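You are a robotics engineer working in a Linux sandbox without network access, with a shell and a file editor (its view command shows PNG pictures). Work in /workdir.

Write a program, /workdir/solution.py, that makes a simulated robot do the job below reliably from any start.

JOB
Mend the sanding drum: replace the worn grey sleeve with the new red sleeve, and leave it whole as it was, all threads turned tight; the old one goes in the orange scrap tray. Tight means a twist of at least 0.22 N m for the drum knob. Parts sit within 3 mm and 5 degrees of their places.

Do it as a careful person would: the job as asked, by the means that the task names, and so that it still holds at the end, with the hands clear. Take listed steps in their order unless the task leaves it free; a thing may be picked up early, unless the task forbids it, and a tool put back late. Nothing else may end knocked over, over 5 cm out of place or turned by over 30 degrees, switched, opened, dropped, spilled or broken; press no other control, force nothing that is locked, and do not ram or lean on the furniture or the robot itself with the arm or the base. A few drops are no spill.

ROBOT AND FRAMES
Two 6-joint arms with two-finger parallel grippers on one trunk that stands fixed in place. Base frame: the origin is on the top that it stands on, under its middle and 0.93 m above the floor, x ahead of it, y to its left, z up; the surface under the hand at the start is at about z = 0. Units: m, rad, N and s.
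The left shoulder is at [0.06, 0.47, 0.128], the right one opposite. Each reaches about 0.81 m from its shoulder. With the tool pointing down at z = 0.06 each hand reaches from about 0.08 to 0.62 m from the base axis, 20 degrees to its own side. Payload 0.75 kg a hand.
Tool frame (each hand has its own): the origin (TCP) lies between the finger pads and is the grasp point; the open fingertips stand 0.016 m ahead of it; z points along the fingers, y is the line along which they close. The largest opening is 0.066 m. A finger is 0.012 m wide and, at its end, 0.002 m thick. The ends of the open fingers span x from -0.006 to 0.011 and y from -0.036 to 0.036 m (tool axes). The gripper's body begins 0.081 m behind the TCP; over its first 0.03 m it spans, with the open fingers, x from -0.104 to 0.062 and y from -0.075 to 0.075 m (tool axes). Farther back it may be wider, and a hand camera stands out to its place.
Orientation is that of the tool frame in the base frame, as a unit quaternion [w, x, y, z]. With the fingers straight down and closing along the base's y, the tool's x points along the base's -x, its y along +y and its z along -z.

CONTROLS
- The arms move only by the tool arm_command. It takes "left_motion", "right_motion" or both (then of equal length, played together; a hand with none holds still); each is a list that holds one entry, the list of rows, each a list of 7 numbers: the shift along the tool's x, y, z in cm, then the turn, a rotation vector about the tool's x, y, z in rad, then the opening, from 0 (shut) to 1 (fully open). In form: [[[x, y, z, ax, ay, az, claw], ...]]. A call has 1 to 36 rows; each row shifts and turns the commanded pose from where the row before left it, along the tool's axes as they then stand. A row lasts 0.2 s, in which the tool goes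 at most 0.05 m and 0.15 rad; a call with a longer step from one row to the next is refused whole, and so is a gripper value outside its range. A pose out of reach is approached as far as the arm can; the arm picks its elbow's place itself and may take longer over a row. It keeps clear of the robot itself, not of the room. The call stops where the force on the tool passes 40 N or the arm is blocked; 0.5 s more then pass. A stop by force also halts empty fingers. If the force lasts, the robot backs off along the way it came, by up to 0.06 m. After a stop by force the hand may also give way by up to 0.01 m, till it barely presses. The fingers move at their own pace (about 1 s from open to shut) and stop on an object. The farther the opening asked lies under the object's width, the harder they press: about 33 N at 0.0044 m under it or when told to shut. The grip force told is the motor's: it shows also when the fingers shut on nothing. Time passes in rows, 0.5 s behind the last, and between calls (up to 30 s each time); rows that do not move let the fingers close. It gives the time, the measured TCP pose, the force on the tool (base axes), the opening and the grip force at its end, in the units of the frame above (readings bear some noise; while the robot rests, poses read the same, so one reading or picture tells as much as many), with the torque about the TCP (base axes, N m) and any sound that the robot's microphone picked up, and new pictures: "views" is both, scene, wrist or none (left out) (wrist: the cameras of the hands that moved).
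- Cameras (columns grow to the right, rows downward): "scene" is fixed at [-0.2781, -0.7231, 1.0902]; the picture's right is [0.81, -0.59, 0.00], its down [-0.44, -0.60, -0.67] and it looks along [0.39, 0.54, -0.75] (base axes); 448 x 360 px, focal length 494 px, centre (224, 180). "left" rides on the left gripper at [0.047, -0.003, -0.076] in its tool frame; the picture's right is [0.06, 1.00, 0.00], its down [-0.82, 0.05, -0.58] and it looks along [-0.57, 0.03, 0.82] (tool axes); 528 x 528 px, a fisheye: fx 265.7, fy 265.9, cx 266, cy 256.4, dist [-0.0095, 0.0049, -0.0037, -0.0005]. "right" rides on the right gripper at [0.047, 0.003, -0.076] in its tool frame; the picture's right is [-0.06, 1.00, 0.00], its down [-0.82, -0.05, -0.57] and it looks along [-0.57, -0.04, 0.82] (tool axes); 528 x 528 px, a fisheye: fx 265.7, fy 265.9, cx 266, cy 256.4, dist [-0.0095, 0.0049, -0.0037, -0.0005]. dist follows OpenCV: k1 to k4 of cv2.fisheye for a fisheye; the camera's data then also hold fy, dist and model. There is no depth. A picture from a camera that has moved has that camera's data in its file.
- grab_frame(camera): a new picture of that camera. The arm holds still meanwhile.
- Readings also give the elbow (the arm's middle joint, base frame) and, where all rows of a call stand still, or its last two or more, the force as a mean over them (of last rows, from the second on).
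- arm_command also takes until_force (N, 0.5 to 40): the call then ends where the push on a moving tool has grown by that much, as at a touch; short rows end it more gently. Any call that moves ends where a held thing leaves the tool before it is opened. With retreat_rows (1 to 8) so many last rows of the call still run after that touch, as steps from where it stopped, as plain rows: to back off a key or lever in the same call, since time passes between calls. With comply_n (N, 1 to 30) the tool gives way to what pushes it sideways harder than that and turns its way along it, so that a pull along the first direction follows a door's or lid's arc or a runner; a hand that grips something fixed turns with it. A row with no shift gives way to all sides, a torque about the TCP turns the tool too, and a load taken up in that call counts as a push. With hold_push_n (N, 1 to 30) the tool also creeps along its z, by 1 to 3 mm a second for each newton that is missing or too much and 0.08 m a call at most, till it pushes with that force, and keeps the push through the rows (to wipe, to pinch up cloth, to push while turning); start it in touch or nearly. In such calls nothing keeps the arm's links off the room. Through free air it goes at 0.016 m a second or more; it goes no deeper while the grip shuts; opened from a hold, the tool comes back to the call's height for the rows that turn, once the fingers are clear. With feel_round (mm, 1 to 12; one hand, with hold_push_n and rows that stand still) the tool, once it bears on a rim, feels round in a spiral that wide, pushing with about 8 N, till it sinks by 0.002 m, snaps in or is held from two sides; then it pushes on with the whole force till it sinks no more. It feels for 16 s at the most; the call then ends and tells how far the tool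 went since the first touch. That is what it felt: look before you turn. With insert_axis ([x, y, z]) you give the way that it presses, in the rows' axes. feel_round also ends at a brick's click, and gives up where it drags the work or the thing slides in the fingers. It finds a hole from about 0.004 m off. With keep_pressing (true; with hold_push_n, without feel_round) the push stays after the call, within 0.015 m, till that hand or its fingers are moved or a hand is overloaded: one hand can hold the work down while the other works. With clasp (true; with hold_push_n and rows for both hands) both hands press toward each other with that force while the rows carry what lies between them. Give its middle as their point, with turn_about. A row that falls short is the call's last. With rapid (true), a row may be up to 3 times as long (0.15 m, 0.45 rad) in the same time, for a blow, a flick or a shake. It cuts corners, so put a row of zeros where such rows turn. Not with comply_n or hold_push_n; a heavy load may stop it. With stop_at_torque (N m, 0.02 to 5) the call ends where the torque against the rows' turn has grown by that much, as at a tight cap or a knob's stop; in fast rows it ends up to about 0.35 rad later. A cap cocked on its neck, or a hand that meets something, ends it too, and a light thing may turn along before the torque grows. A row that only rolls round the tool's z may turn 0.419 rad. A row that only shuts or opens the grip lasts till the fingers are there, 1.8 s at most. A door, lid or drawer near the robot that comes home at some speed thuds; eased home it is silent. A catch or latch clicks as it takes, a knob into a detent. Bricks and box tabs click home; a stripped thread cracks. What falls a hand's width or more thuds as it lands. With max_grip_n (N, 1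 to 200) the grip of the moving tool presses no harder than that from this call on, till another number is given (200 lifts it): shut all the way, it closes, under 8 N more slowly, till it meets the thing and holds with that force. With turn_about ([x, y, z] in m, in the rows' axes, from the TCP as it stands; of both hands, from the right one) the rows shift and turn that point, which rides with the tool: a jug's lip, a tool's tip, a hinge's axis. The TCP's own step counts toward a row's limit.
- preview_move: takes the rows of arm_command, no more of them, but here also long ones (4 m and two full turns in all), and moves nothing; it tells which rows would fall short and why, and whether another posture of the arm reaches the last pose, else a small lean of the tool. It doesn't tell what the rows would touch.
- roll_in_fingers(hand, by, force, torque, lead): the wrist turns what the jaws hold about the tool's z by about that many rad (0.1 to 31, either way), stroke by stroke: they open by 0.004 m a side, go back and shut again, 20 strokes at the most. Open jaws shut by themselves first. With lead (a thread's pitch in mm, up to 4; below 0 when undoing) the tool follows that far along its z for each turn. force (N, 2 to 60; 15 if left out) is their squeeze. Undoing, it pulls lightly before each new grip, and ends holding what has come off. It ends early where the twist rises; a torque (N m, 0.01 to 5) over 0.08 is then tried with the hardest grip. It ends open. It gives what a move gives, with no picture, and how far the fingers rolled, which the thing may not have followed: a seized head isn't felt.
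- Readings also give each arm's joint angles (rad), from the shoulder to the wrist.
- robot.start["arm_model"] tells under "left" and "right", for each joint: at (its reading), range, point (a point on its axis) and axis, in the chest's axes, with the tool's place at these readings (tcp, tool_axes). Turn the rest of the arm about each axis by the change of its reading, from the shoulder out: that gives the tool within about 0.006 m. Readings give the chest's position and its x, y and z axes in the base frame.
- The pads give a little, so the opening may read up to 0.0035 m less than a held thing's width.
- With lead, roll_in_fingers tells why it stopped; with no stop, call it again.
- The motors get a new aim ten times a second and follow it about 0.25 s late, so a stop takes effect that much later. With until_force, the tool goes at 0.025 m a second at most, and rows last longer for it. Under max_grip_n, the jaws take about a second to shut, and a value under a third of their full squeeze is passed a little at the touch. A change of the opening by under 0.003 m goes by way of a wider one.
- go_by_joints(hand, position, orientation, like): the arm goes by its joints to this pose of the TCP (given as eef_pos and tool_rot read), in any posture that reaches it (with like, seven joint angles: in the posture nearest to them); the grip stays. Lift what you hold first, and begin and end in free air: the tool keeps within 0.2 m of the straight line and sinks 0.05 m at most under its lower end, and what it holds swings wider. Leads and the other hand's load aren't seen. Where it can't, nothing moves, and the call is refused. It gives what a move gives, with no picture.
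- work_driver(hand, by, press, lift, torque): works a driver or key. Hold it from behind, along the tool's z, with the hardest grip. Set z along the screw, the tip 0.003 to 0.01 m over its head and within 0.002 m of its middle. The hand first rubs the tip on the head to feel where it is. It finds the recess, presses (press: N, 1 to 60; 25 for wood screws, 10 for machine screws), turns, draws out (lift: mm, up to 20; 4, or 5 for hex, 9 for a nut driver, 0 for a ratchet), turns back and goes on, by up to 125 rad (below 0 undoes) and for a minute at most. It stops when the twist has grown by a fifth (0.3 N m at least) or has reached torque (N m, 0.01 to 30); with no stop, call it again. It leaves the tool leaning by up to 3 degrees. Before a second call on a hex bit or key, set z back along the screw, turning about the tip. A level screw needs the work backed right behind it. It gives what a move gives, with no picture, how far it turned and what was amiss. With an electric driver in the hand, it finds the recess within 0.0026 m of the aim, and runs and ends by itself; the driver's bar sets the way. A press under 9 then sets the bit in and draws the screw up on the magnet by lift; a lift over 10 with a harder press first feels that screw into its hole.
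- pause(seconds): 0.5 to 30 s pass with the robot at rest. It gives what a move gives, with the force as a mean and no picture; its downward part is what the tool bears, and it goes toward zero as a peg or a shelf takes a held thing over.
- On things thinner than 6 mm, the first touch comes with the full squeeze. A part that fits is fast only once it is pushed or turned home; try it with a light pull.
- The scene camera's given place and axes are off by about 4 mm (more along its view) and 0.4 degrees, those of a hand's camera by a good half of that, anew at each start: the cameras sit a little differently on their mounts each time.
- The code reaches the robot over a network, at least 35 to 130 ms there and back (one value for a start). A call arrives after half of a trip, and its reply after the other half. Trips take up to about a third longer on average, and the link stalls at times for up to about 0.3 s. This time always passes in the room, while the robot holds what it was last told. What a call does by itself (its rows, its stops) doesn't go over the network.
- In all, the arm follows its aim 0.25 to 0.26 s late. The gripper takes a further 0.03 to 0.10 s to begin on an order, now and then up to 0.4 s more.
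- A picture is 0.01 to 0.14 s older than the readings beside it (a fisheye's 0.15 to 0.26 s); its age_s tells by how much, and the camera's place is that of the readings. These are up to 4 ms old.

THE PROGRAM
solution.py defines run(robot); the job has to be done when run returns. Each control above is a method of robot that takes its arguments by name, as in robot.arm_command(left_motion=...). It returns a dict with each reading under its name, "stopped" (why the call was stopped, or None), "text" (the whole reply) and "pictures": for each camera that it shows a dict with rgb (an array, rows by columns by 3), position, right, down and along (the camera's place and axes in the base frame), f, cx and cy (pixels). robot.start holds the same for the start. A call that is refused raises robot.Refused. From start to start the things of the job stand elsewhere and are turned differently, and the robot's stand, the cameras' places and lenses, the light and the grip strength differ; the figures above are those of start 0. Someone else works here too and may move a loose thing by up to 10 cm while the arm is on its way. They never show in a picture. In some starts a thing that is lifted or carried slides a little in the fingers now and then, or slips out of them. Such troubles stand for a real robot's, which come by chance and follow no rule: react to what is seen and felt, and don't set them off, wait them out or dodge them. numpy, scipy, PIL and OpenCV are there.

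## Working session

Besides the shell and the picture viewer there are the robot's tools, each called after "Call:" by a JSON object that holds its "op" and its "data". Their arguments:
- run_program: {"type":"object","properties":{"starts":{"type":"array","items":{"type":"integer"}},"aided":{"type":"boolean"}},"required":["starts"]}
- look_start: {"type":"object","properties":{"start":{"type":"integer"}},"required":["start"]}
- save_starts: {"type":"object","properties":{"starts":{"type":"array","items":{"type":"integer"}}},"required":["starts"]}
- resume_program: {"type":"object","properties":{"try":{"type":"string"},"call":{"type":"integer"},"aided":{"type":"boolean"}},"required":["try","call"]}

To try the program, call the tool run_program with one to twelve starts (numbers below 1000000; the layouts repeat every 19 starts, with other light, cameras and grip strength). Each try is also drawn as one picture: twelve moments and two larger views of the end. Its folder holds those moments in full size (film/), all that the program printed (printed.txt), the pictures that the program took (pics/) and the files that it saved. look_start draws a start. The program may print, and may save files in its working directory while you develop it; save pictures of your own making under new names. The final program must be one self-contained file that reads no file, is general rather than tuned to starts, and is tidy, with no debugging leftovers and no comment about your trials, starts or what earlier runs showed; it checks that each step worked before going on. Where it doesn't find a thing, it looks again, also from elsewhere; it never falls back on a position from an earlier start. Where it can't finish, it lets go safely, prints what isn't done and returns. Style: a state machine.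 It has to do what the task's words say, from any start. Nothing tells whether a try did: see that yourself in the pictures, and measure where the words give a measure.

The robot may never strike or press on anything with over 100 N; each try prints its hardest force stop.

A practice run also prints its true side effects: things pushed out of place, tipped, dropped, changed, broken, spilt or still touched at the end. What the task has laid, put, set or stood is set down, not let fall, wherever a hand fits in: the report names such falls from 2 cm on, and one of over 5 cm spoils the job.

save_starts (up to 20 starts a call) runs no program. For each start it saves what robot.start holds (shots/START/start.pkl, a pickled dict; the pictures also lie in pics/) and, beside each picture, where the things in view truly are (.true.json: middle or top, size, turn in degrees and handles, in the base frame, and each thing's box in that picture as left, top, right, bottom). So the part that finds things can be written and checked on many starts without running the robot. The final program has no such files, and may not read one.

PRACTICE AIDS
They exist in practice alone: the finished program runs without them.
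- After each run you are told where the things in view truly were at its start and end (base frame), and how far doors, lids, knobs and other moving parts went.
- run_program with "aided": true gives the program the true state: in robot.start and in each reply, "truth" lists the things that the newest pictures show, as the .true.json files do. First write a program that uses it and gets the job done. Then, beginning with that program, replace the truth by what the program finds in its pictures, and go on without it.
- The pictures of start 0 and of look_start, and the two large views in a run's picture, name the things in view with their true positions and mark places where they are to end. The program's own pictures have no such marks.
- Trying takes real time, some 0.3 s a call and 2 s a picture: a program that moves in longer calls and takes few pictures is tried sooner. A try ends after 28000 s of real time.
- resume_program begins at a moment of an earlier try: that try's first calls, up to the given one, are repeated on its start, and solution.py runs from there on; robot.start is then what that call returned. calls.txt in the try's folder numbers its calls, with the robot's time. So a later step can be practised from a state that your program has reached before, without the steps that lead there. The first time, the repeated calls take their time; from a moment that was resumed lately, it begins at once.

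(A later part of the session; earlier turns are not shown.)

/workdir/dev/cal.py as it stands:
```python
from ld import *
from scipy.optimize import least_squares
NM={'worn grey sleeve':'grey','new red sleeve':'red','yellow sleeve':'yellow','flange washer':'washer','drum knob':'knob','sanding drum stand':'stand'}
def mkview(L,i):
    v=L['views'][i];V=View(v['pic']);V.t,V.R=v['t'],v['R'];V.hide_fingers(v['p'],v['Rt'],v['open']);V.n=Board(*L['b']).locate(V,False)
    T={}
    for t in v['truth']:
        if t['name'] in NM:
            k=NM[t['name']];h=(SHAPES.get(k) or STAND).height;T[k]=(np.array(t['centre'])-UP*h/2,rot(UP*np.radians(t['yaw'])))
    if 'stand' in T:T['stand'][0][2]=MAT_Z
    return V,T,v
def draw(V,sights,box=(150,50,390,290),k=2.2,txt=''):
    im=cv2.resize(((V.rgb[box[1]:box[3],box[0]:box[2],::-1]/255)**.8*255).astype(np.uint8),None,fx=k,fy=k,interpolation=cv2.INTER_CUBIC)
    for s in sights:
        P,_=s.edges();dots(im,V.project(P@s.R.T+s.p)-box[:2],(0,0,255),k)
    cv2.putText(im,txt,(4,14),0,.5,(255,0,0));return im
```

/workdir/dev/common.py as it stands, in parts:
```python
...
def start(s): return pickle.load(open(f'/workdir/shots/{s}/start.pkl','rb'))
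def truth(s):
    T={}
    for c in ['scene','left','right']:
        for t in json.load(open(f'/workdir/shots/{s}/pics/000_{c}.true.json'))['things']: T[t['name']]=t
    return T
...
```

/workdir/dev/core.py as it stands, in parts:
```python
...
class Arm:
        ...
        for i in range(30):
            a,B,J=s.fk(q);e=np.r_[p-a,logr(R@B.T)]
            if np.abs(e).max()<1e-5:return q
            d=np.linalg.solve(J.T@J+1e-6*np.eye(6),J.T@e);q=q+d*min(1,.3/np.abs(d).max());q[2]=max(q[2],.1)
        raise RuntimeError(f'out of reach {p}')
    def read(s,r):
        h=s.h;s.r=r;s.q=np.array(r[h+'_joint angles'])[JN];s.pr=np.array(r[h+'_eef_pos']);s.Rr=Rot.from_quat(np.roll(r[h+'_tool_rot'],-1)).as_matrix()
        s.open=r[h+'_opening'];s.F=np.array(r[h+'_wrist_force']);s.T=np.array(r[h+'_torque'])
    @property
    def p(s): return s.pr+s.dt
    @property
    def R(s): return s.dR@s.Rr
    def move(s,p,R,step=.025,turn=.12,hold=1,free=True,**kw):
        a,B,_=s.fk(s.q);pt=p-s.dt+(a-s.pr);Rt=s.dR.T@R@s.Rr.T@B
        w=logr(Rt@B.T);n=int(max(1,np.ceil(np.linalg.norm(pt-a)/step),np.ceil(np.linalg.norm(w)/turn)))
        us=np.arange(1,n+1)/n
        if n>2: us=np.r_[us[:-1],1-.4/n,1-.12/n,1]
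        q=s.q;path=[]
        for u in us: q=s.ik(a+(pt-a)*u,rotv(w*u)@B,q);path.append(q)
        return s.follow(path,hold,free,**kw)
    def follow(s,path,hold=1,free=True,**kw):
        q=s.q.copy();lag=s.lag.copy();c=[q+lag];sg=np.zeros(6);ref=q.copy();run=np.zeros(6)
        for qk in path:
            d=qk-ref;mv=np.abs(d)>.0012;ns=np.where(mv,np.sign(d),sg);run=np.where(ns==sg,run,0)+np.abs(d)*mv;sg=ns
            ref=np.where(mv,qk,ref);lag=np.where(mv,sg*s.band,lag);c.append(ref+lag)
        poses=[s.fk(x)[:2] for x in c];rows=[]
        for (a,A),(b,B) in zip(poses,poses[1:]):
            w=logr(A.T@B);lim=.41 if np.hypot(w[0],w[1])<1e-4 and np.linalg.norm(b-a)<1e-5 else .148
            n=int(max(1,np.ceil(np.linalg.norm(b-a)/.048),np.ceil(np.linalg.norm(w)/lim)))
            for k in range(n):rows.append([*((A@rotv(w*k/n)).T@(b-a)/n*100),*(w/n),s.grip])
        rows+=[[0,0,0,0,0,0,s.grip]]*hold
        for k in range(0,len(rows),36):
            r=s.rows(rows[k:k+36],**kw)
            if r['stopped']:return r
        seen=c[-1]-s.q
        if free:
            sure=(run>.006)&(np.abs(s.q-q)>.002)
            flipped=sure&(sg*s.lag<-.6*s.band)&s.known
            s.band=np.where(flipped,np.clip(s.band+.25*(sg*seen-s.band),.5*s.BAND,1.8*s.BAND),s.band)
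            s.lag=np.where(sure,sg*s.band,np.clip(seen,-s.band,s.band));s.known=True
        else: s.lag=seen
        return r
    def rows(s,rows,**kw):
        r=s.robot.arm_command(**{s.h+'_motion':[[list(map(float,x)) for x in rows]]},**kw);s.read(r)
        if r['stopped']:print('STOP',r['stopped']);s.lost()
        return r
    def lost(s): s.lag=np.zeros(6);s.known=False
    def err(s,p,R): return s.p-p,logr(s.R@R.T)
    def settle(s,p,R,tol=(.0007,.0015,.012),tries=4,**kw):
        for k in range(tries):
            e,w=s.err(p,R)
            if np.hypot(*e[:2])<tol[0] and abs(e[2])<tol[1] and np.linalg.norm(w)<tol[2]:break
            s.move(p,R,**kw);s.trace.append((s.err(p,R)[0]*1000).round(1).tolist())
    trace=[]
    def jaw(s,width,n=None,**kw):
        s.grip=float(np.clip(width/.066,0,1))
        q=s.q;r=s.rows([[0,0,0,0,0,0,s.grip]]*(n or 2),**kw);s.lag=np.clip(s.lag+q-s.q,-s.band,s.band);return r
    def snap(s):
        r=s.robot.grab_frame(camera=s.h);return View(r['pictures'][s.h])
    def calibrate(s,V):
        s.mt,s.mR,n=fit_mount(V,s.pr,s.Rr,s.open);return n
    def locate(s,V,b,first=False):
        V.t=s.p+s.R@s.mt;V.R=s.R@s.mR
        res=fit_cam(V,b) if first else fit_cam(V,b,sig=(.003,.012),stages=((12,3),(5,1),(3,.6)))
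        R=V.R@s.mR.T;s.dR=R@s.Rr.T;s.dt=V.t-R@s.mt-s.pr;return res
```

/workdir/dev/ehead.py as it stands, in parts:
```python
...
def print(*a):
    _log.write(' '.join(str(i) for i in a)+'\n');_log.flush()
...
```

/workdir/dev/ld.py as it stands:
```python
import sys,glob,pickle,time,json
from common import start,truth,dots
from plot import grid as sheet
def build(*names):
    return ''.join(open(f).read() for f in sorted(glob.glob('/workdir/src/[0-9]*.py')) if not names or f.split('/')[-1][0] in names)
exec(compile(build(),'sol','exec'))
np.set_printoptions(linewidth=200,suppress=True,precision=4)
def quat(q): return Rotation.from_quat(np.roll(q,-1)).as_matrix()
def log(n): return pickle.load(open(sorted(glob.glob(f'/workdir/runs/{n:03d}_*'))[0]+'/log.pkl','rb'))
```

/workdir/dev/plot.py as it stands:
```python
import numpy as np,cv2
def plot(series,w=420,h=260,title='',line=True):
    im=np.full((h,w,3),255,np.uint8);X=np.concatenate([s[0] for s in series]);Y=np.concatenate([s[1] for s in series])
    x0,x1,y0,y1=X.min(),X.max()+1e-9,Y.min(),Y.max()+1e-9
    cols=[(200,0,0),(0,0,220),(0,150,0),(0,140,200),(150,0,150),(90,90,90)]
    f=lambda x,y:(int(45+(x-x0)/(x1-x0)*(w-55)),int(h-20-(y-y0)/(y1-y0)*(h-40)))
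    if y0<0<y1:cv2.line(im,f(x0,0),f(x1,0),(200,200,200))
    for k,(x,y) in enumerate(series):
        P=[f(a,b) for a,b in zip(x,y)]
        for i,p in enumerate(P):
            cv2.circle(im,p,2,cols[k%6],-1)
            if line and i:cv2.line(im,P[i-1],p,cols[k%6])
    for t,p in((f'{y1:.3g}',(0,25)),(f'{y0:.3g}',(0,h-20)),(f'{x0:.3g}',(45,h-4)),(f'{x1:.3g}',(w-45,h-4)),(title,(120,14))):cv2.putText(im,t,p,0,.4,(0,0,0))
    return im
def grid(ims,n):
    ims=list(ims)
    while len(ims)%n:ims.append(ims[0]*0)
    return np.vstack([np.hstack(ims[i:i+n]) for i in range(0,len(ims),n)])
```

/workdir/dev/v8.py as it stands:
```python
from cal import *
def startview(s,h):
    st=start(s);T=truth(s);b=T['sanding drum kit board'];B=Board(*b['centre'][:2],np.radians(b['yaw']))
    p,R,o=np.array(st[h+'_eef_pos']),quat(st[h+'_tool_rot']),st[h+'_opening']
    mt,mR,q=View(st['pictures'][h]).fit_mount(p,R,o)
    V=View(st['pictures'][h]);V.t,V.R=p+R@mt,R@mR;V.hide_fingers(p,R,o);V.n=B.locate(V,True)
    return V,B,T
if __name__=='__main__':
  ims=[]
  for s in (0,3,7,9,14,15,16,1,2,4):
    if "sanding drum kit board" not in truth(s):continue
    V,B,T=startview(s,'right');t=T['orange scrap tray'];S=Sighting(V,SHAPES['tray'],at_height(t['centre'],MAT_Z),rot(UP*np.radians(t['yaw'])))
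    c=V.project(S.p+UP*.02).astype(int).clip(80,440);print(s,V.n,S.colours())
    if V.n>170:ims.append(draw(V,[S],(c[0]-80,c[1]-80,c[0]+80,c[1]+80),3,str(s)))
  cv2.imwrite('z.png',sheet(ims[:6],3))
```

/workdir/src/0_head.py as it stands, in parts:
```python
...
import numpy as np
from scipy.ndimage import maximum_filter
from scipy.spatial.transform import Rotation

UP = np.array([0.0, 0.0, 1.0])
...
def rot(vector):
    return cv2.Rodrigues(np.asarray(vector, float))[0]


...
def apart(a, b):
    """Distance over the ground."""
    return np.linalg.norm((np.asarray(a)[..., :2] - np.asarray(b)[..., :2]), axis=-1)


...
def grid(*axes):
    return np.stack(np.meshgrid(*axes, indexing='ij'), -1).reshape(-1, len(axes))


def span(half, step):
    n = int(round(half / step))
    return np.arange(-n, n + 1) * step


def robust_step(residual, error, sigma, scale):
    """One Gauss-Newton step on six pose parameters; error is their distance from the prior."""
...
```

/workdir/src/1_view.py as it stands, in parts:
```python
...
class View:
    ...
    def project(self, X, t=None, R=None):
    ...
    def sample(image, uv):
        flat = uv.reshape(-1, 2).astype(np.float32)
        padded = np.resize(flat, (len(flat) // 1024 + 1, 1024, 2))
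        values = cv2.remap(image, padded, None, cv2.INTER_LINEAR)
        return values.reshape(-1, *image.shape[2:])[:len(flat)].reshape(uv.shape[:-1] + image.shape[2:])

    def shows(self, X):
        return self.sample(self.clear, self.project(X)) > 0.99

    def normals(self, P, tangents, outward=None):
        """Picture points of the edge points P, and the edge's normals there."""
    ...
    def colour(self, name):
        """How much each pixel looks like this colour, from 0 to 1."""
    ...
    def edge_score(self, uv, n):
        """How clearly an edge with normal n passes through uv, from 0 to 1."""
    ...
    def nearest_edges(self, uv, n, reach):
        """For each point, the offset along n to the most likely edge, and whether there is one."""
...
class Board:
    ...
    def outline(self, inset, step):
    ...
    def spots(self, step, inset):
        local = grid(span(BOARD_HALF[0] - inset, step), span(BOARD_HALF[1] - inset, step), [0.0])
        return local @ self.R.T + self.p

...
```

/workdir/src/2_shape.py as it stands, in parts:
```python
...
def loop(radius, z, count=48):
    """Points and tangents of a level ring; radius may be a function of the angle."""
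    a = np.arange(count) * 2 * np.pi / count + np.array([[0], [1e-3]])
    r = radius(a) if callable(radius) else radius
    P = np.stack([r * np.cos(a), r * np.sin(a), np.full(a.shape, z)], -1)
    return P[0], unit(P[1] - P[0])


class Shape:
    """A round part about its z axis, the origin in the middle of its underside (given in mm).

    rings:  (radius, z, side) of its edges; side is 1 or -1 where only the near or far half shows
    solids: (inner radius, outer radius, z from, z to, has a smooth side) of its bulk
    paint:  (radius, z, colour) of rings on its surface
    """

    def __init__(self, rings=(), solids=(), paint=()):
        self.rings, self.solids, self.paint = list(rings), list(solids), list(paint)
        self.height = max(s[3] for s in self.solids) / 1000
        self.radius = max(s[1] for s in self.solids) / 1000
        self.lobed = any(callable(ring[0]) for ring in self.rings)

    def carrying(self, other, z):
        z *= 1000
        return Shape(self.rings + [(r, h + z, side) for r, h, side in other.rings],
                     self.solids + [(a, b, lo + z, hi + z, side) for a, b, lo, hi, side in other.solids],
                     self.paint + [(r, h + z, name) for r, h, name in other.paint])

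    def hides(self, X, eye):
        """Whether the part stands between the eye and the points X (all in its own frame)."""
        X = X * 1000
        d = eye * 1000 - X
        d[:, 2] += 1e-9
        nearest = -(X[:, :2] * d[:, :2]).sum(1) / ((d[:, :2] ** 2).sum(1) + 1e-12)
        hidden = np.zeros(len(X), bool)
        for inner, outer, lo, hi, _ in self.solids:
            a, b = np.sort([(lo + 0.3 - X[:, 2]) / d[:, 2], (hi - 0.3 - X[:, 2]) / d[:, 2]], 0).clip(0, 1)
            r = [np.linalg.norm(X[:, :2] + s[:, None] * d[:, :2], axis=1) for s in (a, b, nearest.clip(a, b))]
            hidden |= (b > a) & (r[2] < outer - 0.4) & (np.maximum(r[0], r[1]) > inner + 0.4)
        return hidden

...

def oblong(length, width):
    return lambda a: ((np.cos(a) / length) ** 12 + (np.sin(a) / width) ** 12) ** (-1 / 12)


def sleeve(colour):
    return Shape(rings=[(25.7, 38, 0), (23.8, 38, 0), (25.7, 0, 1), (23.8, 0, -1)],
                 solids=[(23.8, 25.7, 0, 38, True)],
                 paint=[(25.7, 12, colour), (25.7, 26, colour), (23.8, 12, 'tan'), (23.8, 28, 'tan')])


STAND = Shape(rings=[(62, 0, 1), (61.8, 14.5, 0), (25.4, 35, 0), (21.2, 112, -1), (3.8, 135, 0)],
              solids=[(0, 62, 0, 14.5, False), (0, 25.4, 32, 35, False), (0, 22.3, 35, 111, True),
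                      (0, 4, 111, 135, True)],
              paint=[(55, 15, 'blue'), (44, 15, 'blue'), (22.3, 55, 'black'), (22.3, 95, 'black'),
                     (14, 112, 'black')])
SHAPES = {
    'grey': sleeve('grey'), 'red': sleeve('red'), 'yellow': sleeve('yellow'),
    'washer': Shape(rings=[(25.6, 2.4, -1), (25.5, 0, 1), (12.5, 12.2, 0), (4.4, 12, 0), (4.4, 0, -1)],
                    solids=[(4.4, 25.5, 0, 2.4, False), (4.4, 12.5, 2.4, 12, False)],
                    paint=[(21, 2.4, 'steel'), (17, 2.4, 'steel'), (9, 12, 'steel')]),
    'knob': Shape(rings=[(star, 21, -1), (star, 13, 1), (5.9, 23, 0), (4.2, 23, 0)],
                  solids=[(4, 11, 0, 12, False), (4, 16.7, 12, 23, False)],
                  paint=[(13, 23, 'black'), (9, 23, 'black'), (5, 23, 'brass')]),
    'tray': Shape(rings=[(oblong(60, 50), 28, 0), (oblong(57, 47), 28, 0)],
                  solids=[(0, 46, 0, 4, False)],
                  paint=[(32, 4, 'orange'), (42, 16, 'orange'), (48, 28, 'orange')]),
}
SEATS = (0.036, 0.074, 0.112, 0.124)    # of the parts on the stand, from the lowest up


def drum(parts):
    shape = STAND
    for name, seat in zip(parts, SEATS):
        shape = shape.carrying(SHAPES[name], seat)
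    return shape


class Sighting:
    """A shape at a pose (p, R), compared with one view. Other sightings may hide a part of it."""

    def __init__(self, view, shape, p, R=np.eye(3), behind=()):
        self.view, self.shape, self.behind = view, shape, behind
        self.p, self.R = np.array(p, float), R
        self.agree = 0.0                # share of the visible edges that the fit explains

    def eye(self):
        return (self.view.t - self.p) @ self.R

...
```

View /workdir/dev/z.png

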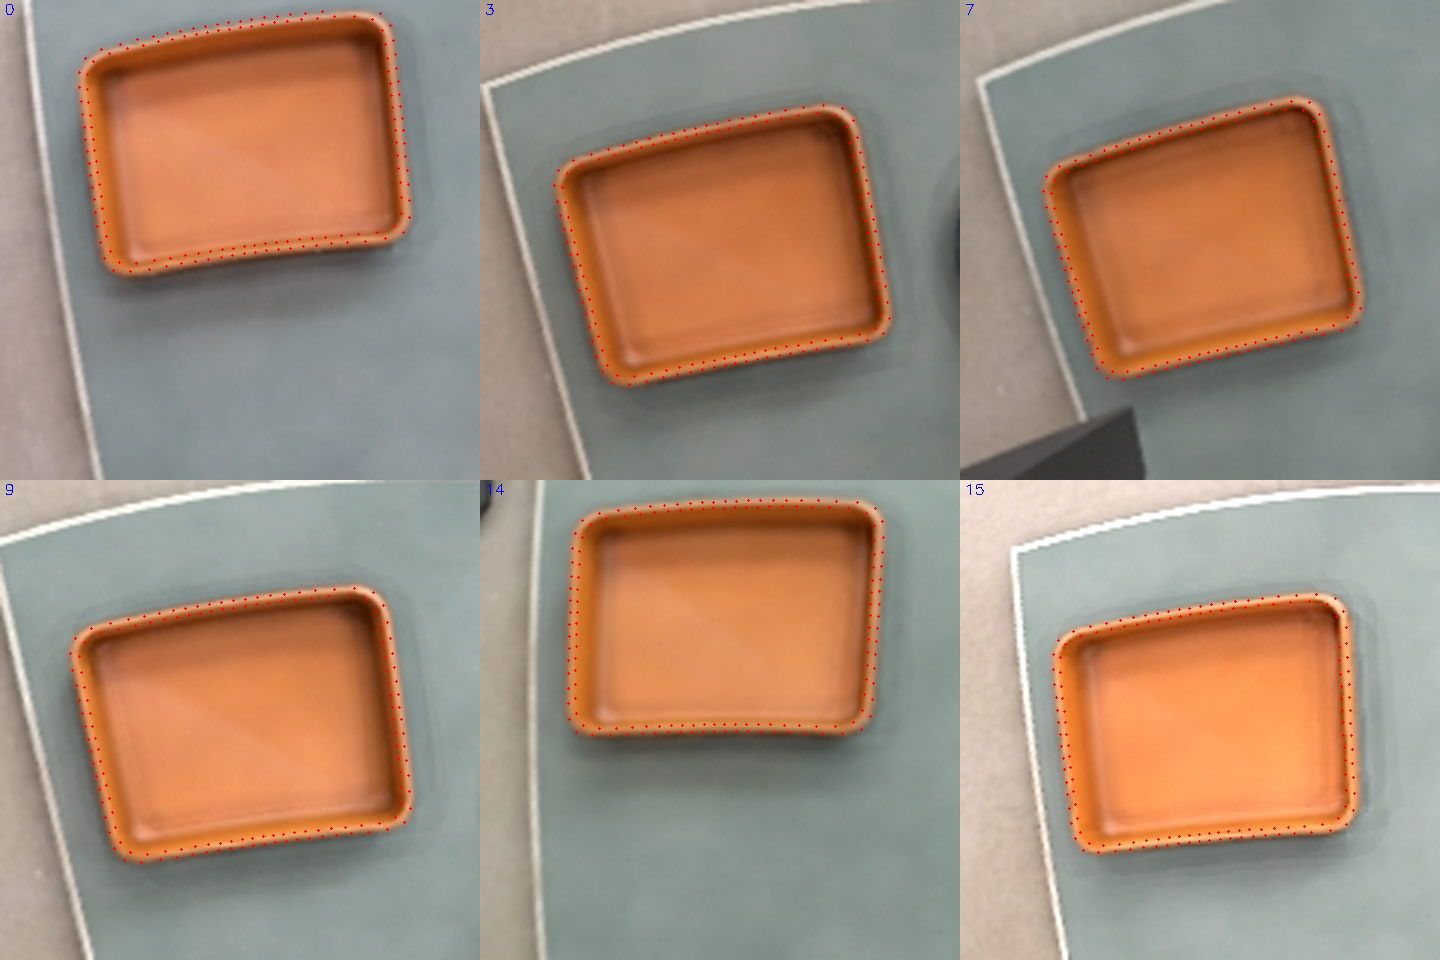

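```bash
cd /workdir/dev && grep -h "^\[" ../runs/008_start7/log.txt ../runs/009_start7/log.txt | grep -i "hover [a-z]\|grip\|end\|park\|down\|start" | cut -c1-150 | head -40; python - <<'E'
from ld import *
st=start(7);print([k for k in st]);m=st['arm_model']['left'];print(m.keys());print(np.array(m['point']),np.array(m['axis']),m['tcp'],m['at'],st['chest position'])
for s in range(19):
    st=start(s);print(s,st['chest position'],st['left_eef_pos'],st['right_eef_pos'],np.round(st['left_tool_rot'],2),np.round(st['right_tool_rot'],2))
E
sed -n 1,12p ../runs/013_start7/calls.txt | cut -c1-250
```

```text
[0] hover l 179 0.13 p [0.2734 0.0141 0.1941] tilt [ 0.1 -0.5] dt [3.6 1.8 1. ] [ 2.  -2.5 -0.9] o 0.0661 F [  4.3 -10.6   1.2] [('drumsta', [0.273, 0
[1] down l 164 0.12 p [0.2736 0.0135 0.1647] tilt [-0.1  0.1] dt [3.8 2.2 1.3] [ 2.2 -2.4 -1.2] o 0.0661 F [  5.3 -10.2   1.6] [('drumsta', [0.273, 0.
[23] hover flange washer l 202 0.21 p [0.275  0.0181 0.1904] tilt [ 1.1 -1.4] dt [3.4 0.9 1.1] [ 2.2 -2.5 -1. ] o 0.0661 F [  6.9 -11.4   2.2] [('flan
[24] down l 138 0.19 p [0.2758 0.0174 0.1476] tilt [ 0.2 -0.2] dt [2.8 0.9 0.5] [ 2.2 -2.6 -1.3] o 0.0661 F [-0.3 -1.4  2.9] [('flanwas', [0.275, 0.01
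[25] grip l 115 0.19 p [0.276  0.0153 0.1458] tilt [ 0. -0.] dt [3.1 1.3 0.5] [ 2.1 -2.7 -1.4] o 0.0245 F [-0.2  0.4  6.9] [('flanwas', [0.275, 0.015,
[35] hover yellow sleeve l 199 0.19 p [0.2762 0.0147 0.1885] tilt [ 1.  -0.4] dt [3.5 1.8 1.3] [ 2.1 -2.4 -0.9] o 0.0657 F [-4.9  9.7 -3.9] [('yellsle
[36] down l 101 0.21 p [0.2782 0.0154 0.1272] tilt [-0.2  0.1] dt [3.9 1.4 1.1] [ 2.2 -2.3 -1.6] o 0.0657 F [ 0.7 -2.1  2.9] [('yellsle', [0.275, 0.01
[37] grip l 105 0.22 p [0.2742 0.0159 0.1255] tilt [ 0.4 -0.1] dt [3.6 1.  0.5] [ 2.1 -2.4 -1.5] o 0.0495 F [ 2.4 -6.   1.1] [('yellsle', [0.275, 0.01
[47] hover worn grey sleeve l 186 0.17 p [0.2759 0.0145 0.1878] tilt [ 0.9 -0.5] dt [3.5 1.6 1.1] [ 2.1 -2.4 -1. ] o 0.0655 F [ 2.9 -5.8 -1. ] [('grey
[48] down l 54 0.26 p [0.2743 0.0144 0.0932] tilt [ 0.2 -0.1] dt [2.5 0.3 1.5] [ 2.3 -2.3 -1.6] o 0.0655 F [ 1.3 -1.   2.5] [('greysle', [0.275, 0.016
[49] grip l 18 0.23 p [0.2742 0.0159 0.0863] tilt [-0.1 -0.2] dt [2.4 0.3 1.4] [ 2.3 -2.2 -1.7] o 0.0495 F [-4.1  5.5  1.3] [('greysle', [0.275, 0.017
[1] hover l 147 0.18 p [0.2758 0.0166 0.1646] tilt [-0.   0.1] dt [3.1 1.6 0.9] [ 2.1 -2.5 -1. ] o 0.0498 F [ 4.8 -9.6  1.4] [('drumsta', [0.274, 0.01
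[6] hover l 149 0.16 p [0.2758 0.0195 0.1666] tilt [ 0.1 -0. ] dt [3.3 1.4 0.9] [ 2.2 -2.5 -1.1] o 0.0497 F [ 3.9 -8.9  0.8] [('drumsta', [0.274, 0.01
[11] hover l 153 0.17 p [0.2704 0.0168 0.1677] tilt [-0.1 -0.1] dt [3.4 1.6 1.2] [ 2.  -2.5 -1.1] o 0.0496 F [-5.3 10.1 -3.3] [('drumsta', [0.274, 0.0
[16] hover l 145 0.16 p [0.2752 0.0127 0.1646] tilt [0.1 0.1] dt [3.6 1.7 1.6] [ 2.2 -2.5 -1.1] o 0.0496 F [  4.6 -12.5   2.4] [('drumsta', [0.274, 0.
[21] hover l 142 0.17 p [0.2762 0.0151 0.1683] tilt [ 0.3 -0.2] dt [3.5 1.3 0.9] [ 2.1 -2.5 -1.1] o 0.0497 F [-4.7  9.9 -3.2] [('drumsta', [0.274, 0.0
[27] hover yellow sleeve l 100 0.16 p [0.2985 0.2801 0.1094] tilt [-0.5 -0. ] dt [1.8 3.5 0.7] [ 2.6 -1.9 -2.7] o 0.0657 F [0.1 0.3 3.6] [('yellsle', 
[28] grip l 57 0.18 p [0.2979 0.2787 0.05  ] tilt [-0.5 -0.4] dt [1.5 2.5 0.5] [ 2.3 -1.6 -3.3] o 0.0495 F [ 1.  -1.   9.3] [('yellsle', [0.298, 0.278
[30] hover l 161 0.19 p [0.2725 0.0158 0.167 ] tilt [ 0.1 -0.5] dt [3.4 1.9 0.8] [ 2.2 -2.5 -1.1] o 0.0495 F [ 3.3 -4.8 -1. ] [('drumsta', [0.274, 0.0
[35] hover flange washer l 62 0.16 p [0.3656 0.2307 0.1133] tilt [-0.5  0. ] dt [1.8 2.4 1.1] [ 2.6 -1.8 -2.6] o 0.0494 F [ 1.  -0.2  2.5] [('flanwas'
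[36] grip l 40 0.13 p [0.3667 0.2271 0.0334] tilt [-0.5 -0.1] dt [1.6 1.4 0.9] [ 2.4 -1.3 -3.1] o 0.0242 F [ 4.6 -4.   0.2] [('flanwas', [0.366, 0.227
[38] hover l 159 0.17 p [0.2747 0.0178 0.1735] tilt [ 0.3 -0. ] dt [3.9 3.1 1.2] [ 1.9 -2.3 -1. ] o 0.0242 F [-4.8  8.7 -3.4] [('drumsta', [0.274, 0.0
[43] hover l 157 0.19 p [0.2734 0.0187 0.1719] tilt [-0.   0.2] dt [3.5 3.6 1.3] [ 1.9 -2.5 -1. ] o 0.0242 F [0.1 1.5 1. ] [('drumsta', [0.274, 0.015,
[48] hover l 161 0.18 p [0.272  0.018  0.1712] tilt [-0.3  0.2] dt [3.7 3.4 1. ] [ 2.  -2.5 -1. ] o 0.0241 F [  6.5 -11.3   1.9] [('drumsta', [0.274, 
[53] hover l 159 0.18 p [0.2746 0.0148 0.1738] tilt [-0.  -0.3] dt [3.4 3.2 1. ] [ 1.9 -2.4 -1. ] o 0.0233 F [-1.3  5.2 -2.4] [('drumsta', [0.274, 0.0
[58] hover l 159 0.17 p [0.2738 0.0175 0.1732] tilt [-0.1 -0.2] dt [3.2 2.9 1.1] [ 2.  -2.4 -0.9] o 0.0233 F [-3.9  8.6 -2.7] [('drumsta', [0.274, 0.0
['stopped', 'text', 'time', 'left_eef_pos', 'left_tool_rot', 'left_wrist_force', 'left_torque', 'left_opening', 'left_grasp_force', 'left_joint angles', 'left_elbow', 'right_eef_pos', 'right_tool_rot', 'right_wrist_force', 'right_torque', 'right_opening', 'right_grasp_force', 'right_joint angles', 'right_elbow', 'chest position', 'chest axes', 'pictures', 'arm_model']
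dict_keys(['at', 'range', 'point', 'axis', 'slides', 'tcp', 'tool_axes'])
[[ 0.06    0.47   -0.048 ]
 [ 0.06    0.47    0.    ]
 [ 0.06    0.47    0.    ]
 [ 0.1315  0.3457  0.2702]
 [ 0.2268  0.1799  0.3288]
 [ 0.2745  0.097   0.358 ]
 [ 0.2738  0.0981  0.2533]] [[ 0.      0.     -1.    ]
 [ 0.8669  0.4985  0.    ]
 [ 0.      0.      0.    ]
 [ 0.8669  0.4985  0.    ]
 [-0.4767  0.8289 -0.2929]
 [ 0.867   0.4984 -0.0006]
 [ 0.0069 -0.0107  0.9999]] [0.2732, 0.0992, 0.1583] [1.04894, 0.29199, 0.0, 0.98157, 0.0007, 1.88077, 1.04755] [-0.0001, -0.0, 0.1279]
0 [0.0, 0.0, 0.1278] [0.2681, 0.1125, 0.2862] [0.3149, -0.1629, 0.2867] [-0.  0.  1.  0.] [-0. -0.  1. -0.]
1 [0.0001, -0.0, 0.1281] [0.3975, 0.47, 0.2829] [0.4003, -0.4489, 0.2873] [-0.  0.  1.  0.] [-0.  0.  1. -0.]
2 [0.0, -0.0001, 0.128] [0.2688, 0.1109, 0.2865] [0.3238, -0.1441, 0.2863] [-0.  0.  1.  0.] [-0.  0.  1. -0.]
3 [-0.0001, 0.0, 0.128] [0.3969, 0.4702, 0.2815] [0.3046, -0.1815, 0.287] [-0.  0.  1.  0.] [-0.  0.  1. -0.]
4 [-0.0001, -0.0, 0.1278] [0.2929, 0.1999, 0.2869] [0.2862, -0.0478, 0.2848] [-0.  0.  1.  0.] [-0.    0.    1.   -0.01]
5 [0.0, -0.0001, 0.1281] [0.3967, 0.4704, 0.2839] [0.3311, -0.4229, 0.2879] [-0.  0.  1. -0.] [-0.  0.  1. -0.]
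6 [-0.0001, 0.0001, 0.128] [0.3004, 0.4701, 0.3263] [0.3073, -0.2845, 0.335] [-0.  0.  1.  0.] [-0.  0.  1. -0.]
7 [-0.0001, -0.0, 0.1279] [0.2734, 0.099, 0.2864] [0.2704, -0.1049, 0.2859] [-0.  0.  1.  0.] [-0.  0.  1. -0.]
8 [-0.0002, 0.0, 0.1282] [0.3967, 0.4697, 0.2833] [0.3448, -0.3511, 0.2879] [-0.  0.  1.  0.] [-0.  0.  1. -0.]
9 [0.0001, 0.0002, 0.1281] [0.2808, 0.0744, 0.2854] [0.2878, -0.2055, 0.2875] [-0.    0.    1.    0.01] [-0. -0.  1. -0.]
10 [0.0001, -0.0001, 0.1281] [0.27, 0.1065, 0.2866] [0.2743, -0.0951, 0.2854] [-0.  0.  1.  0.] [-0.    0.    1.   -0.01]
11 [0.0001, -0.0, 0.1281] [0.2573, 0.1344, 0.3081] [0.3227, -0.1465, 0.2859] [-0.  0.  1.  0.] [-0. -0.  1. -0.]
12 [0.0001, 0.0001, 0.1281] [0.3008, 0.4697, 0.3266] [0.2507, -0.3354, 0.368] [-0.  0.  1.  0.] [-0.  0.  1. -0.]
13 [-0.0001, -0.0, 0.1279] [0.2817, 0.0717, 0.286] [0.3064, -0.1784, 0.2867] [-0.  0.  1.  0.] [-0.  0.  1. -0.]
14 [-0.0, -0.0, 0.1279] [0.2855, 0.053, 0.2854] [0.2935, -0.1981, 0.2876] [-0.    0.    1.    0.01] [-0.  0.  1. -0.]
15 [0.0, -0.0, 0.128] [0.2667, 0.115, 0.3077] [0.2754, -0.0906, 0.2868] [-0.  0.  1.  0.] [-0.  0.  1. -0.]
16 [-0.0, -0.0, 0.1282] [0.3108, 0.1711, 0.2863] [0.2847, -0.0574, 0.2856] [-0.  0.  1.  0.] [-0.    0.    1.   -0.01]
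17 [-0.0, 0.0, 0.1279] [0.2781, 0.0837, 0.2861] [0.2932, -0.1986, 0.2869] [-0.  0.  1.  0.] [-0.  0.  1. -0.]
18 [-0.0001, 0.0001, 0.128] [0.283, 0.0656, 0.2852] [0.2859, -0.209, 0.2875] [-0.    0.    1.    0.01] [-0. -0.  1. -0.]
1 2.3 s arm_command
2 3.5 s arm_command
3 4.5 s arm_command
4 5.6 s arm_command
5 6.6 s arm_command
6 6.7 s grab_frame
7 8.4 s arm_command
8 8.5 s grab_frame
9 10.0 s arm_command
10 10.1 s grab_frame
11 11.6 s arm_command
12 11.7 s grab_frame
```

```bash
cd /workdir && df -h . | tail -1; du -sh runs; ls runs/011_start7 runs/011_start7/pics | head -24; python - <<'E'
s=open('src/2_shape.py').read()
i=s.index('class Shape:');j=s.index('    def hides(')
s=s[:i]+'''class Shape:
    """A thing that is round about its z axis, the origin in the middle of its underside (given in mm).

    rings:  (radius, z, side) of its edges; side is 1 or -1 where only the near or far half shows
    solids: (inner radius, outer radius, z from, z to, has a smooth side) of its bulk
    paint:  (radius, z, colour) of rings on its surface, the telling colour first
    period: the turn after which its outline repeats, if that is not a circle
    """

    def __init__(self, rings=(), solids=(), paint=(), period=0.0):
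        self.rings, self.solids, self.paint, self.period = list(rings), list(solids), list(paint), period
        self.height = max(s[3] for s in self.solids) / 1000
        self.middle = UP * self.height / 2

    def carrying(self, other, z):
        z *= 1000
        return Shape(self.rings + [(r, h + z, side) for r, h, side in other.rings],
                     self.solids + [(a, b, lo + z, hi + z, side) for a, b, lo, hi, side in other.solids],
                     self.paint + [(r, h + z, name) for r, h, name in other.paint])

'''+s[j:]
i=s.index('def oblong');j=s.index('class Sighting')
s=s[:i]+'''def oblong(length, width):
    return lambda a: ((np.cos(a) / length) ** 16 + (np.sin(a) / width) ** 16) ** (-1 / 16)


def sleeve(colour):
    return Shape(rings=[(25.7, 38, 0), (23.8, 38, 0), (25.7, 0, 1), (23.8, 0, -1)],
                 solids=[(23.8, 25.7, 0, 38, True)],
                 paint=[(25.7, 12, colour), (25.7, 26, colour), (23.8, 12, 'tan'), (23.8, 28, 'tan')])


SLEEVES = ('grey', 'red', 'yellow')
SHAPES = {
    **{colour: sleeve(colour) for colour in SLEEVES},
    'washer': Shape(rings=[(25.6, 2.4, -1), (25.5, 0, 1), (12.5, 12.2, 0), (4.4, 12, 0), (4.4, 0, -1)],
                    solids=[(4.4, 25.5, 0, 2.4, False), (4.4, 12.5, 2.4, 12, False)],
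                    paint=[(21, 2.4, 'steel'), (17, 2.4, 'steel'), (9, 12, 'steel')]),
    'knob': Shape(rings=[(star, 21, -1), (star, 13, 1), (5.9, 23, 0), (4.2, 23, 0)],
                  solids=[(4, 11, 0, 12, False), (4, 16.7, 12, 23, False)],
                  paint=[(13, 23, 'black'), (9, 23, 'black'), (5, 23, 'brass')], period=np.pi / 3),
    'tray': Shape(rings=[(oblong(60.2, 50.2), 27.5, 0), (oblong(56, 46), 27, 0)],
                  solids=[(0, 46, 0, 4, False)],
                  paint=[(32, 4, 'orange'), (42, 16, 'orange'), (48, 28, 'orange')], period=np.pi),
    'stand': Shape(rings=[(62, 0, 1), (61.8, 14.5, 0), (25.4, 35, 1)],
                   solids=[(0, 62, 0, 14.5, False), (0, 25.4, 32, 147, False)],
                   paint=[(57, 15, 'blue'), (44, 15, 'blue'), (33, 15, 'blue')]),
}
BARE_STAND = Shape(rings=[(62, 0, 1), (61.8, 14.5, 0), (25.4, 35, 0), (21.2, 112, -1), (3.8, 135, 0)],
                   solids=[(0, 62, 0, 14.5, False), (0, 25.4, 32, 35, False), (0, 22.3, 35, 111, True),
                           (0, 4, 111, 135, True)],
                   paint=[(55, 15, 'blue'), (44, 15, 'blue'), (22.3, 55, 'black'), (22.3, 95, 'black'),
                          (14, 112, 'black')])
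KNOB_ROOM = Shape(solids=[(0, 11, 0, 12, False), (0, 21.5, 12, 31, False)])
SEATS = (0.036, 0.074, 0.112, 0.124)    # heights of the parts on the stand, from the lowest up
CORE_TOP, STUD_TOP = 0.112, 0.135


def drum(stack):
    """The stand with these parts on it. The knob, whose height and turn vary, only hides."""
    shape = BARE_STAND
    for name, seat in zip(stack, SEATS):
        shape = shape.carrying(KNOB_ROOM if name == 'knob' else SHAPES[name], seat)
    return shape


'''+s[j:]
i=s.index('    def eye(self)')
s=s[:i]+'''    @property
    def middle(self):
        return self.p + self.R @ self.shape.middle

    def on_axis(self, z):
        return self.p + self.R[:, 2] * z

    def eye(self):
        return (self.view.t - self.p) @ self.R

    def visible(self, local):
        X = local @ self.R.T + self.p
        seen = self.view.shows(X) & ~self.shape.hides(local, self.eye())
        for other in self.behind:
            seen &= ~other.shape.hides((X - other.p) @ other.R, other.eye())
        return seen

    def edges(self):
        P, T = self.shape.edges(self.eye())
        seen = self.visible(P)
        return P[seen], T[seen]

    def exposed(self):
        """The share of its edges that neither other things nor the picture's border cut off."""
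        P, _ = self.shape.edges(self.eye())
        return self.visible(P).sum() / max(np.sum(~self.shape.hides(P, self.eye())), 1)

    def search(self, shifts, turns, sigma, axes=np.eye(3)):
        """The best fit that starts from here or from one of these shifts and turns about the middle."""
        ranked = []
        for turn in turns:
            R = rot(turn) @ self.R
            p = self.middle - R @ self.shape.middle
            P, T = Sighting(self.view, self.shape, p, R, self.behind).edges()
            if len(P) >= 20:
                P, T = (x[::len(P) // 100 + 1] @ R.T for x in (P, T))
                _, n = self.view.normals(P + p, T)
                score = self.view.edge_score(self.view.project(P + (p + shifts)[:, None]), n).mean(1)
                ranked.append((score.max(), p + shifts[score.argmax()], R))
        ranked.sort(key=lambda row: -row[0])
        starts = [row[1:] for row in ranked[:3]] + [(self.p, self.R)]
        fits = [Sighting(self.view, self.shape, p, R, self.behind).refine(sigma, axes) for p, R in starts]
        return max(fits, key=lambda fit: fit.agree)

    def search_level(self, half, heights=(0.0,), give=0.001):
        """The best fit of a thing that stands about here: up to half away and at one of these heights."""
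        step = 0.007 * np.linalg.norm(self.view.t - self.middle)
        period = self.shape.period
        turns = np.outer(np.arange(-period / 2, period / 2, 0.12) if period else [0.0], UP)
        return self.search(grid(span(half, step), span(half, step), heights), turns,
                           [0.004, 0.004, give, 0.004, 0.004, 0.1 if period else 1e-4])

    def refine(self, sigma, axes=np.eye(3)):
        """Fit the pose to the edges; sigma tells how far it may go along and about the axes."""
        centre, R0 = self.middle, self.R
        x = np.zeros(6)

        def pose(x):
            R = rot(axes @ x[3:]) @ R0
            return centre + axes @ x[:3] - R @ self.shape.middle, R

        def residual(d):
            p, R = pose(x + d)
            return ((self.view.project(P[good] @ R.T + p) - seen[good]) * n[good]).sum(1)

        for reach, scale in ((4, 2), (3, 1), (2, 0.7)):
            P, T = self.edges()
            if len(P) < 20:
                return self
            uv, n = self.view.normals(P @ self.R.T + self.p, T @ self.R.T)
            offset, good = self.view.nearest_edges(uv, n, reach)
            seen = uv + offset[:, None] * n
            for _ in range(3):
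                d, r = robust_step(residual, x, sigma, scale)
                x = x + d
            self.p, self.R = pose(x)
        self.agree = np.sum(np.abs(r) < 1.0) / len(P)
        return self

    def colours(self, shifts=np.zeros((1, 3))):
        """For each colour of the shape that is in sight, how well the picture matches it after each shift."""
        P = np.concatenate([loop(r, z, 24)[0] for r, z, _ in self.shape.paint]) / 1000
        names, seen = np.repeat([name for _, _, name in self.shape.paint], 24), self.visible(P)
        uv, names = self.view.project(P[seen] @ self.R.T + (self.p + shifts)[:, None]), names[seen]
        return {name: self.view.sample(self.view.colour(name), uv[:, names == name]).mean(1)
                for name in dict.fromkeys(names) if np.sum(names == name) > 3}

    def match(self, shifts=np.zeros((1, 3))):
        """How well its colours match as a whole after each shift, from 0 to 1."""
        found = list(self.colours(shifts).values())
        return np.exp(np.log(np.add(found, 0.01)).mean(0)) if found else np.zeros(len(shifts))

    def telling(self):
        """Whether the colour that tells it from the other things is in sight."""
        return self.shape.paint[0][2] in self.colours()

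    def score(self):
        return self.agree + self.match()[0] / 2

    def sure(self):
        return self.agree > 0.5 and self.match()[0] > 0.12


def find(view, shape, board, behind=(), R=np.eye(3), height=0.0):
    """Sightings of a shape anywhere on the board, the best first: by colour, then by outline."""
    shifts = grid(span(0.015, 0.005), span(0.015, 0.005), [0.0]) @ board.R.T
    tiles = [Sighting(view, shape, p + UP * height, R, behind) for p in board.spots(0.035, -0.01)]
    tiles = [tile for tile in tiles if view.shows(tile.middle[None])[0] and tile.telling()]
    if not tiles:
        return []
    places = np.concatenate([tile.p + shifts for tile in tiles])
    scores = np.concatenate([tile.match(shifts) for tile in tiles])
    fits = []
    while len(fits) < 5 and scores.max() > 0.1:
        best = places[scores.argmax()]
        scores[apart(places, best) < 0.03] = 0
        fits.append(Sighting(view, shape, best, R, behind).search_level(0.014))
    return sorted((fit for fit in fits if fit.exposed() > 0.5), key=lambda fit: -fit.score())
'''
open('src/2_shape.py','w').write(s)
s=open('src/0_head.py').read().replace('from scipy.ndimage import maximum_filter\n','');open('src/0_head.py','w').write(s)
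E
cd dev && sed -i "s/(SHAPES.get(k) or STAND).height/(BARE_STAND if k=='stand' else SHAPES[k]).height/" cal.py && cat > v9.py <<'E'
from v8 import *
for s in range(19):
  T=truth(s)
  if "sanding drum kit board" not in T:continue
  for h in('left','right'):
    V,B,T=startview(s,h)
    if V.n<150:continue
    out=[];t0=time.time();beh=[]
    for k,nm in(('stand','sanding drum stand'),('red','new red sleeve'),('tray','orange scrap tray'),('grey',None),('washer',None),('knob',None)):
        F=find(V,SHAPES[k],B,beh)
        if k=='stand' and F:
            beh=[F[0]];hy=[Sighting(V,drum(x+['washer','knob']),F[0].p).search_level(.003) for x in(['grey','yellow'],['yellow','grey'])];out.append('hyp '+' '.join(f'{f.agree:.2f}/{f.match()[0]:.2f}' for f in hy))
        out.append(k+' '+' '.join(f"{f.agree:.2f}/{f.match()[0]:.2f}"+(f"@{apart(f.p,T[nm]['centre'])*1000:.0f}" if nm else '') for f in F[:2 if nm else 1]))
    print(s,h[0],V.n,' | '.join(out),round(time.time()-t0,1))
E
python v9.py
```

```text
/dev/vda        252G  1.9G   80G   3% /
423M	runs
runs/011_start7:
calls.txt
film
film.png
log.pkl
log.txt
pics
printed.txt
solution.py

runs/011_start7/pics:
000_left.json
000_left.png
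000_right.json
000_right.png
000_scene.json
000_scene.png
010_left.json
010_left.png
016_left.json
016_left.png
018_left.json
018_left.png
029_left.json
0 l 179 hyp 0.83/0.62 0.83/0.15 | stand 0.82/0.85@2 0.61/0.68@16 | red 0.76/0.57@2 0.45/0.35@10 | tray 0.81/0.73@21 0.75/0.65@21 | grey 0.75/0.26 | washer 0.37/0.21 | knob 0.58/0.13 7.9
0 r 179 hyp 0.79/0.64 0.79/0.14 | stand 0.88/0.66@1 0.57/0.54@16 | red  | tray 0.59/0.65@16 0.52/0.72@12 | grey 0.33/0.18 | washer  | knob  6.5
2 l 242 hyp 0.86/0.74 0.86/0.10 | stand 0.88/0.90@1 0.42/0.74@14 | red 0.68/0.47@1 | tray 0.69/0.60@1 0.70/0.58@21 | grey 0.68/0.36 | washer 0.37/0.13 | knob 0.60/0.11 5.8
2 r 259 hyp 0.84/0.67 0.84/0.12 | stand 0.88/0.76@1 0.61/0.53@19 | red 0.83/0.64@2 0.42/0.33@17 | tray 0.80/0.67@7 0.76/0.68@16 | grey 0.89/0.24 | washer 0.29/0.23 | knob  7.8
3 r 206 hyp 0.85/0.54 0.85/0.13 | stand 0.74/0.63@1 0.64/0.52@15 | red 0.85/0.59@2 0.49/0.40@7 | tray 0.85/0.76@1 0.73/0.68@19 | grey 0.85/0.27 | washer 0.32/0.25 | knob 0.60/0.14 4.4
4 l 238 hyp 0.86/0.68 0.86/0.10 | stand 0.83/0.87@1 0.52/0.67@18 | red 0.76/0.64@1 0.43/0.15@16 | tray 0.86/0.55@5 0.82/0.52@20 | grey 0.80/0.38 | washer 0.38/0.15 | knob 0.66/0.12 5.8
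4 r 260 hyp 0.85/0.68 0.85/0.13 | stand 0.82/0.80@1 0.50/0.63@14 | red 0.76/0.62@2 0.39/0.19@22 | tray 0.77/0.70@4 0.79/0.64@15 | grey 0.76/0.24 | washer 0.27/0.25 | knob 0.67/0.16 7.9
5 r 200 hyp 0.74/0.62 0.74/0.13 | stand 0.78/0.69@1 0.45/0.56@17 | red 0.81/0.60@3 0.76/0.61@7 | tray 0.92/0.73@1 0.84/0.70@3 | grey 0.85/0.27 | washer  | knob 0.47/0.06 4.0
6 l 165 hyp 0.45/0.09 0.45/0.11 | stand 0.46/0.26@82 0.35/0.27@69 | red 0.86/0.63@2 0.50/0.29@14 | tray  | grey 0.80/0.23 | washer 0.64/0.19 | knob 0.59/0.15 3.5
6 r 287 hyp 0.87/0.62 0.87/0.14 | stand 0.90/0.64@2 0.55/0.52@17 | red  | tray 0.97/0.66@2 0.62/0.61@6 | grey 0.57/0.13 | washer 0.26/0.33 | knob 0.53/0.07 5.5
7 l 253 hyp 0.78/0.64 0.78/0.16 | stand 0.87/0.87@2 0.66/0.68@16 | red 0.53/0.25@4 | tray 0.80/0.61@17 0.74/0.64@16 | grey 0.61/0.43 | washer 0.50/0.18 | knob 0.61/0.17 4.6
7 r 259 hyp 0.89/0.65 0.89/0.16 | stand 0.90/0.72@0 0.52/0.60@16 | red 0.80/0.57@3 0.45/0.37@12 | tray 0.87/0.75@3 0.77/0.65@16 | grey 0.78/0.26 | washer  | knob 0.57/0.07 4.4
9 l 200 hyp 0.78/0.66 0.78/0.14 | stand 0.85/0.86@2 0.66/0.66@16 | red 0.80/0.41@0 | tray 0.87/0.51@2 0.62/0.44@26 | grey 0.70/0.34 | washer 0.38/0.09 | knob 0.56/0.11 6.8
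9 r 208 hyp 0.81/0.60 0.81/0.15 | stand 0.92/0.63@1 0.54/0.48@14 | red  | tray 0.76/0.70@5 0.72/0.77@3 | grey 0.45/0.18 | washer 0.33/0.20 | knob  4.3
10 l 280 hyp 0.91/0.61 0.91/0.15 | stand 0.92/0.76@2 0.65/0.59@16 | red 0.78/0.63@2 0.47/0.09@33 | tray 0.83/0.62@3 0.81/0.64@14 | grey 0.79/0.32 | washer 0.22/0.38 | knob 0.61/0.10 5.3
10 r 227 hyp 0.86/0.61 0.86/0.13 | stand 0.88/0.70@1 0.58/0.56@15 | red 0.78/0.59@3 0.44/0.20@31 | tray 0.83/0.78@3 0.68/0.66@20 | grey 0.77/0.24 | washer 0.19/0.22 | knob 0.67/0.10 5.2
11 l 257 hyp 0.81/0.61 0.81/0.14 | stand 0.83/0.82@2 0.58/0.65@18 | red 0.73/0.45@3 0.51/0.05@312 | tray 0.72/0.56@19 0.63/0.67@13 | grey 0.65/0.26 | washer 0.50/0.23 | knob  4.4
11 r 209 hyp 0.85/0.61 0.85/0.13 | stand 0.83/0.62@1 0.40/0.44@17 | red  | tray 0.84/0.66@14 0.59/0.75@8 | grey 0.42/0.18 | washer  | knob 0.40/0.04 4.0
13 l 248 hyp 0.83/0.70 0.83/0.11 | stand 0.87/0.85@1 0.45/0.67@18 | red  | tray 0.62/0.74@11 0.53/0.71@10 | grey 0.34/0.18 | washer 0.33/0.25 | knob 0.62/0.05 4.3
13 r 227 hyp 0.85/0.61 0.85/0.12 | stand 0.87/0.67@2 0.47/0.54@17 | red 0.80/0.58@2 0.44/0.18@22 | tray 0.52/0.46@14 0.57/0.36@18 | grey 0.77/0.23 | washer 0.39/0.28 | knob 0.62/0.15 5.8
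14 l 215 hyp 0.87/0.64 0.87/0.15 | stand 0.86/0.73@0 0.65/0.65@15 | red 0.77/0.54@2 | tray 0.32/0.14@53 0.29/0.18@73 | grey 0.76/0.24 | washer 0.23/0.26 | knob 0.69/0.09 5.0
14 r 183 hyp 0.86/0.64 0.86/0.14 | stand 0.77/0.63@1 0.35/0.41@16 | red  | tray 0.60/0.76@9 0.54/0.76@9 | grey 0.48/0.18 | washer 0.30/0.23 | knob 0.48/0.13 6.3
15 l 274 hyp 0.73/0.56 0.73/0.16 | stand 0.66/0.83@3 0.54/0.70@17 | red 0.69/0.58@1 0.41/0.22@13 | tray 0.72/0.75@16 0.52/0.69@23 | grey 0.69/0.38 | washer 0.57/0.14 | knob 0.62/0.17 5.4
15 r 221 hyp 0.91/0.67 0.91/0.15 | stand 0.84/0.68@2 0.64/0.56@16 | red 0.82/0.65@2 0.64/0.59@4 | tray 0.78/0.79@2 0.69/0.72@12 | grey 0.83/0.26 | washer 0.21/0.25 | knob 0.64/0.12 5.4
16 l 233 hyp 0.78/0.64 0.78/0.11 | stand 0.79/0.89@2 0.47/0.72@17 | red 0.61/0.21@2 | tray 0.74/0.52@20 0.72/0.56@4 | grey 0.61/0.40 | washer 0.43/0.19 | knob 0.46/0.07 4.5
16 r 225 hyp 0.80/0.66 0.80/0.07 | stand 0.88/0.87@1 0.44/0.75@13 | red 0.72/0.60@2 0.33/0.20@17 | tray 0.82/0.70@2 0.81/0.62@13 | grey 0.69/0.26 | washer 0.40/0.14 | knob 0.58/0.13 4.5
17 l 205 hyp 0.74/0.62 0.74/0.13 | stand 0.77/0.86@2 0.58/0.69@17 | red 0.72/0.50@1 | tray 0.79/0.61@20 0.78/0.58@25 | grey 0.72/0.35 | washer 0.22/0.15 | knob 0.56/0.19 4.6
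17 r 223 hyp 0.85/0.63 0.85/0.15 | stand 0.83/0.67@1 0.61/0.57@16 | red 0.82/0.57@3 0.37/0.35@11 | tray 0.87/0.80@3 0.71/0.71@18 | grey 0.77/0.19 | washer 0.22/0.25 | knob  5.3
18 l 222 hyp 0.82/0.65 0.82/0.16 | stand 0.84/0.74@1 0.63/0.56@14 | red 0.65/0.51@2 | tray 0.76/0.56@19 0.55/0.53@14 | grey 0.64/0.26 | washer 0.31/0.18 | knob 0.68/0.07 4.3
18 r 229 hyp 0.81/0.65 0.81/0.14 | stand 0.82/0.67@2 0.50/0.50@15 | red 0.80/0.70@4 0.51/0.02@35 | tray 0.91/0.75@2 0.86/0.73@3 | grey 0.82/0.28 | washer 0.34/0.23 | knob 0.51/0.16 4.4
```

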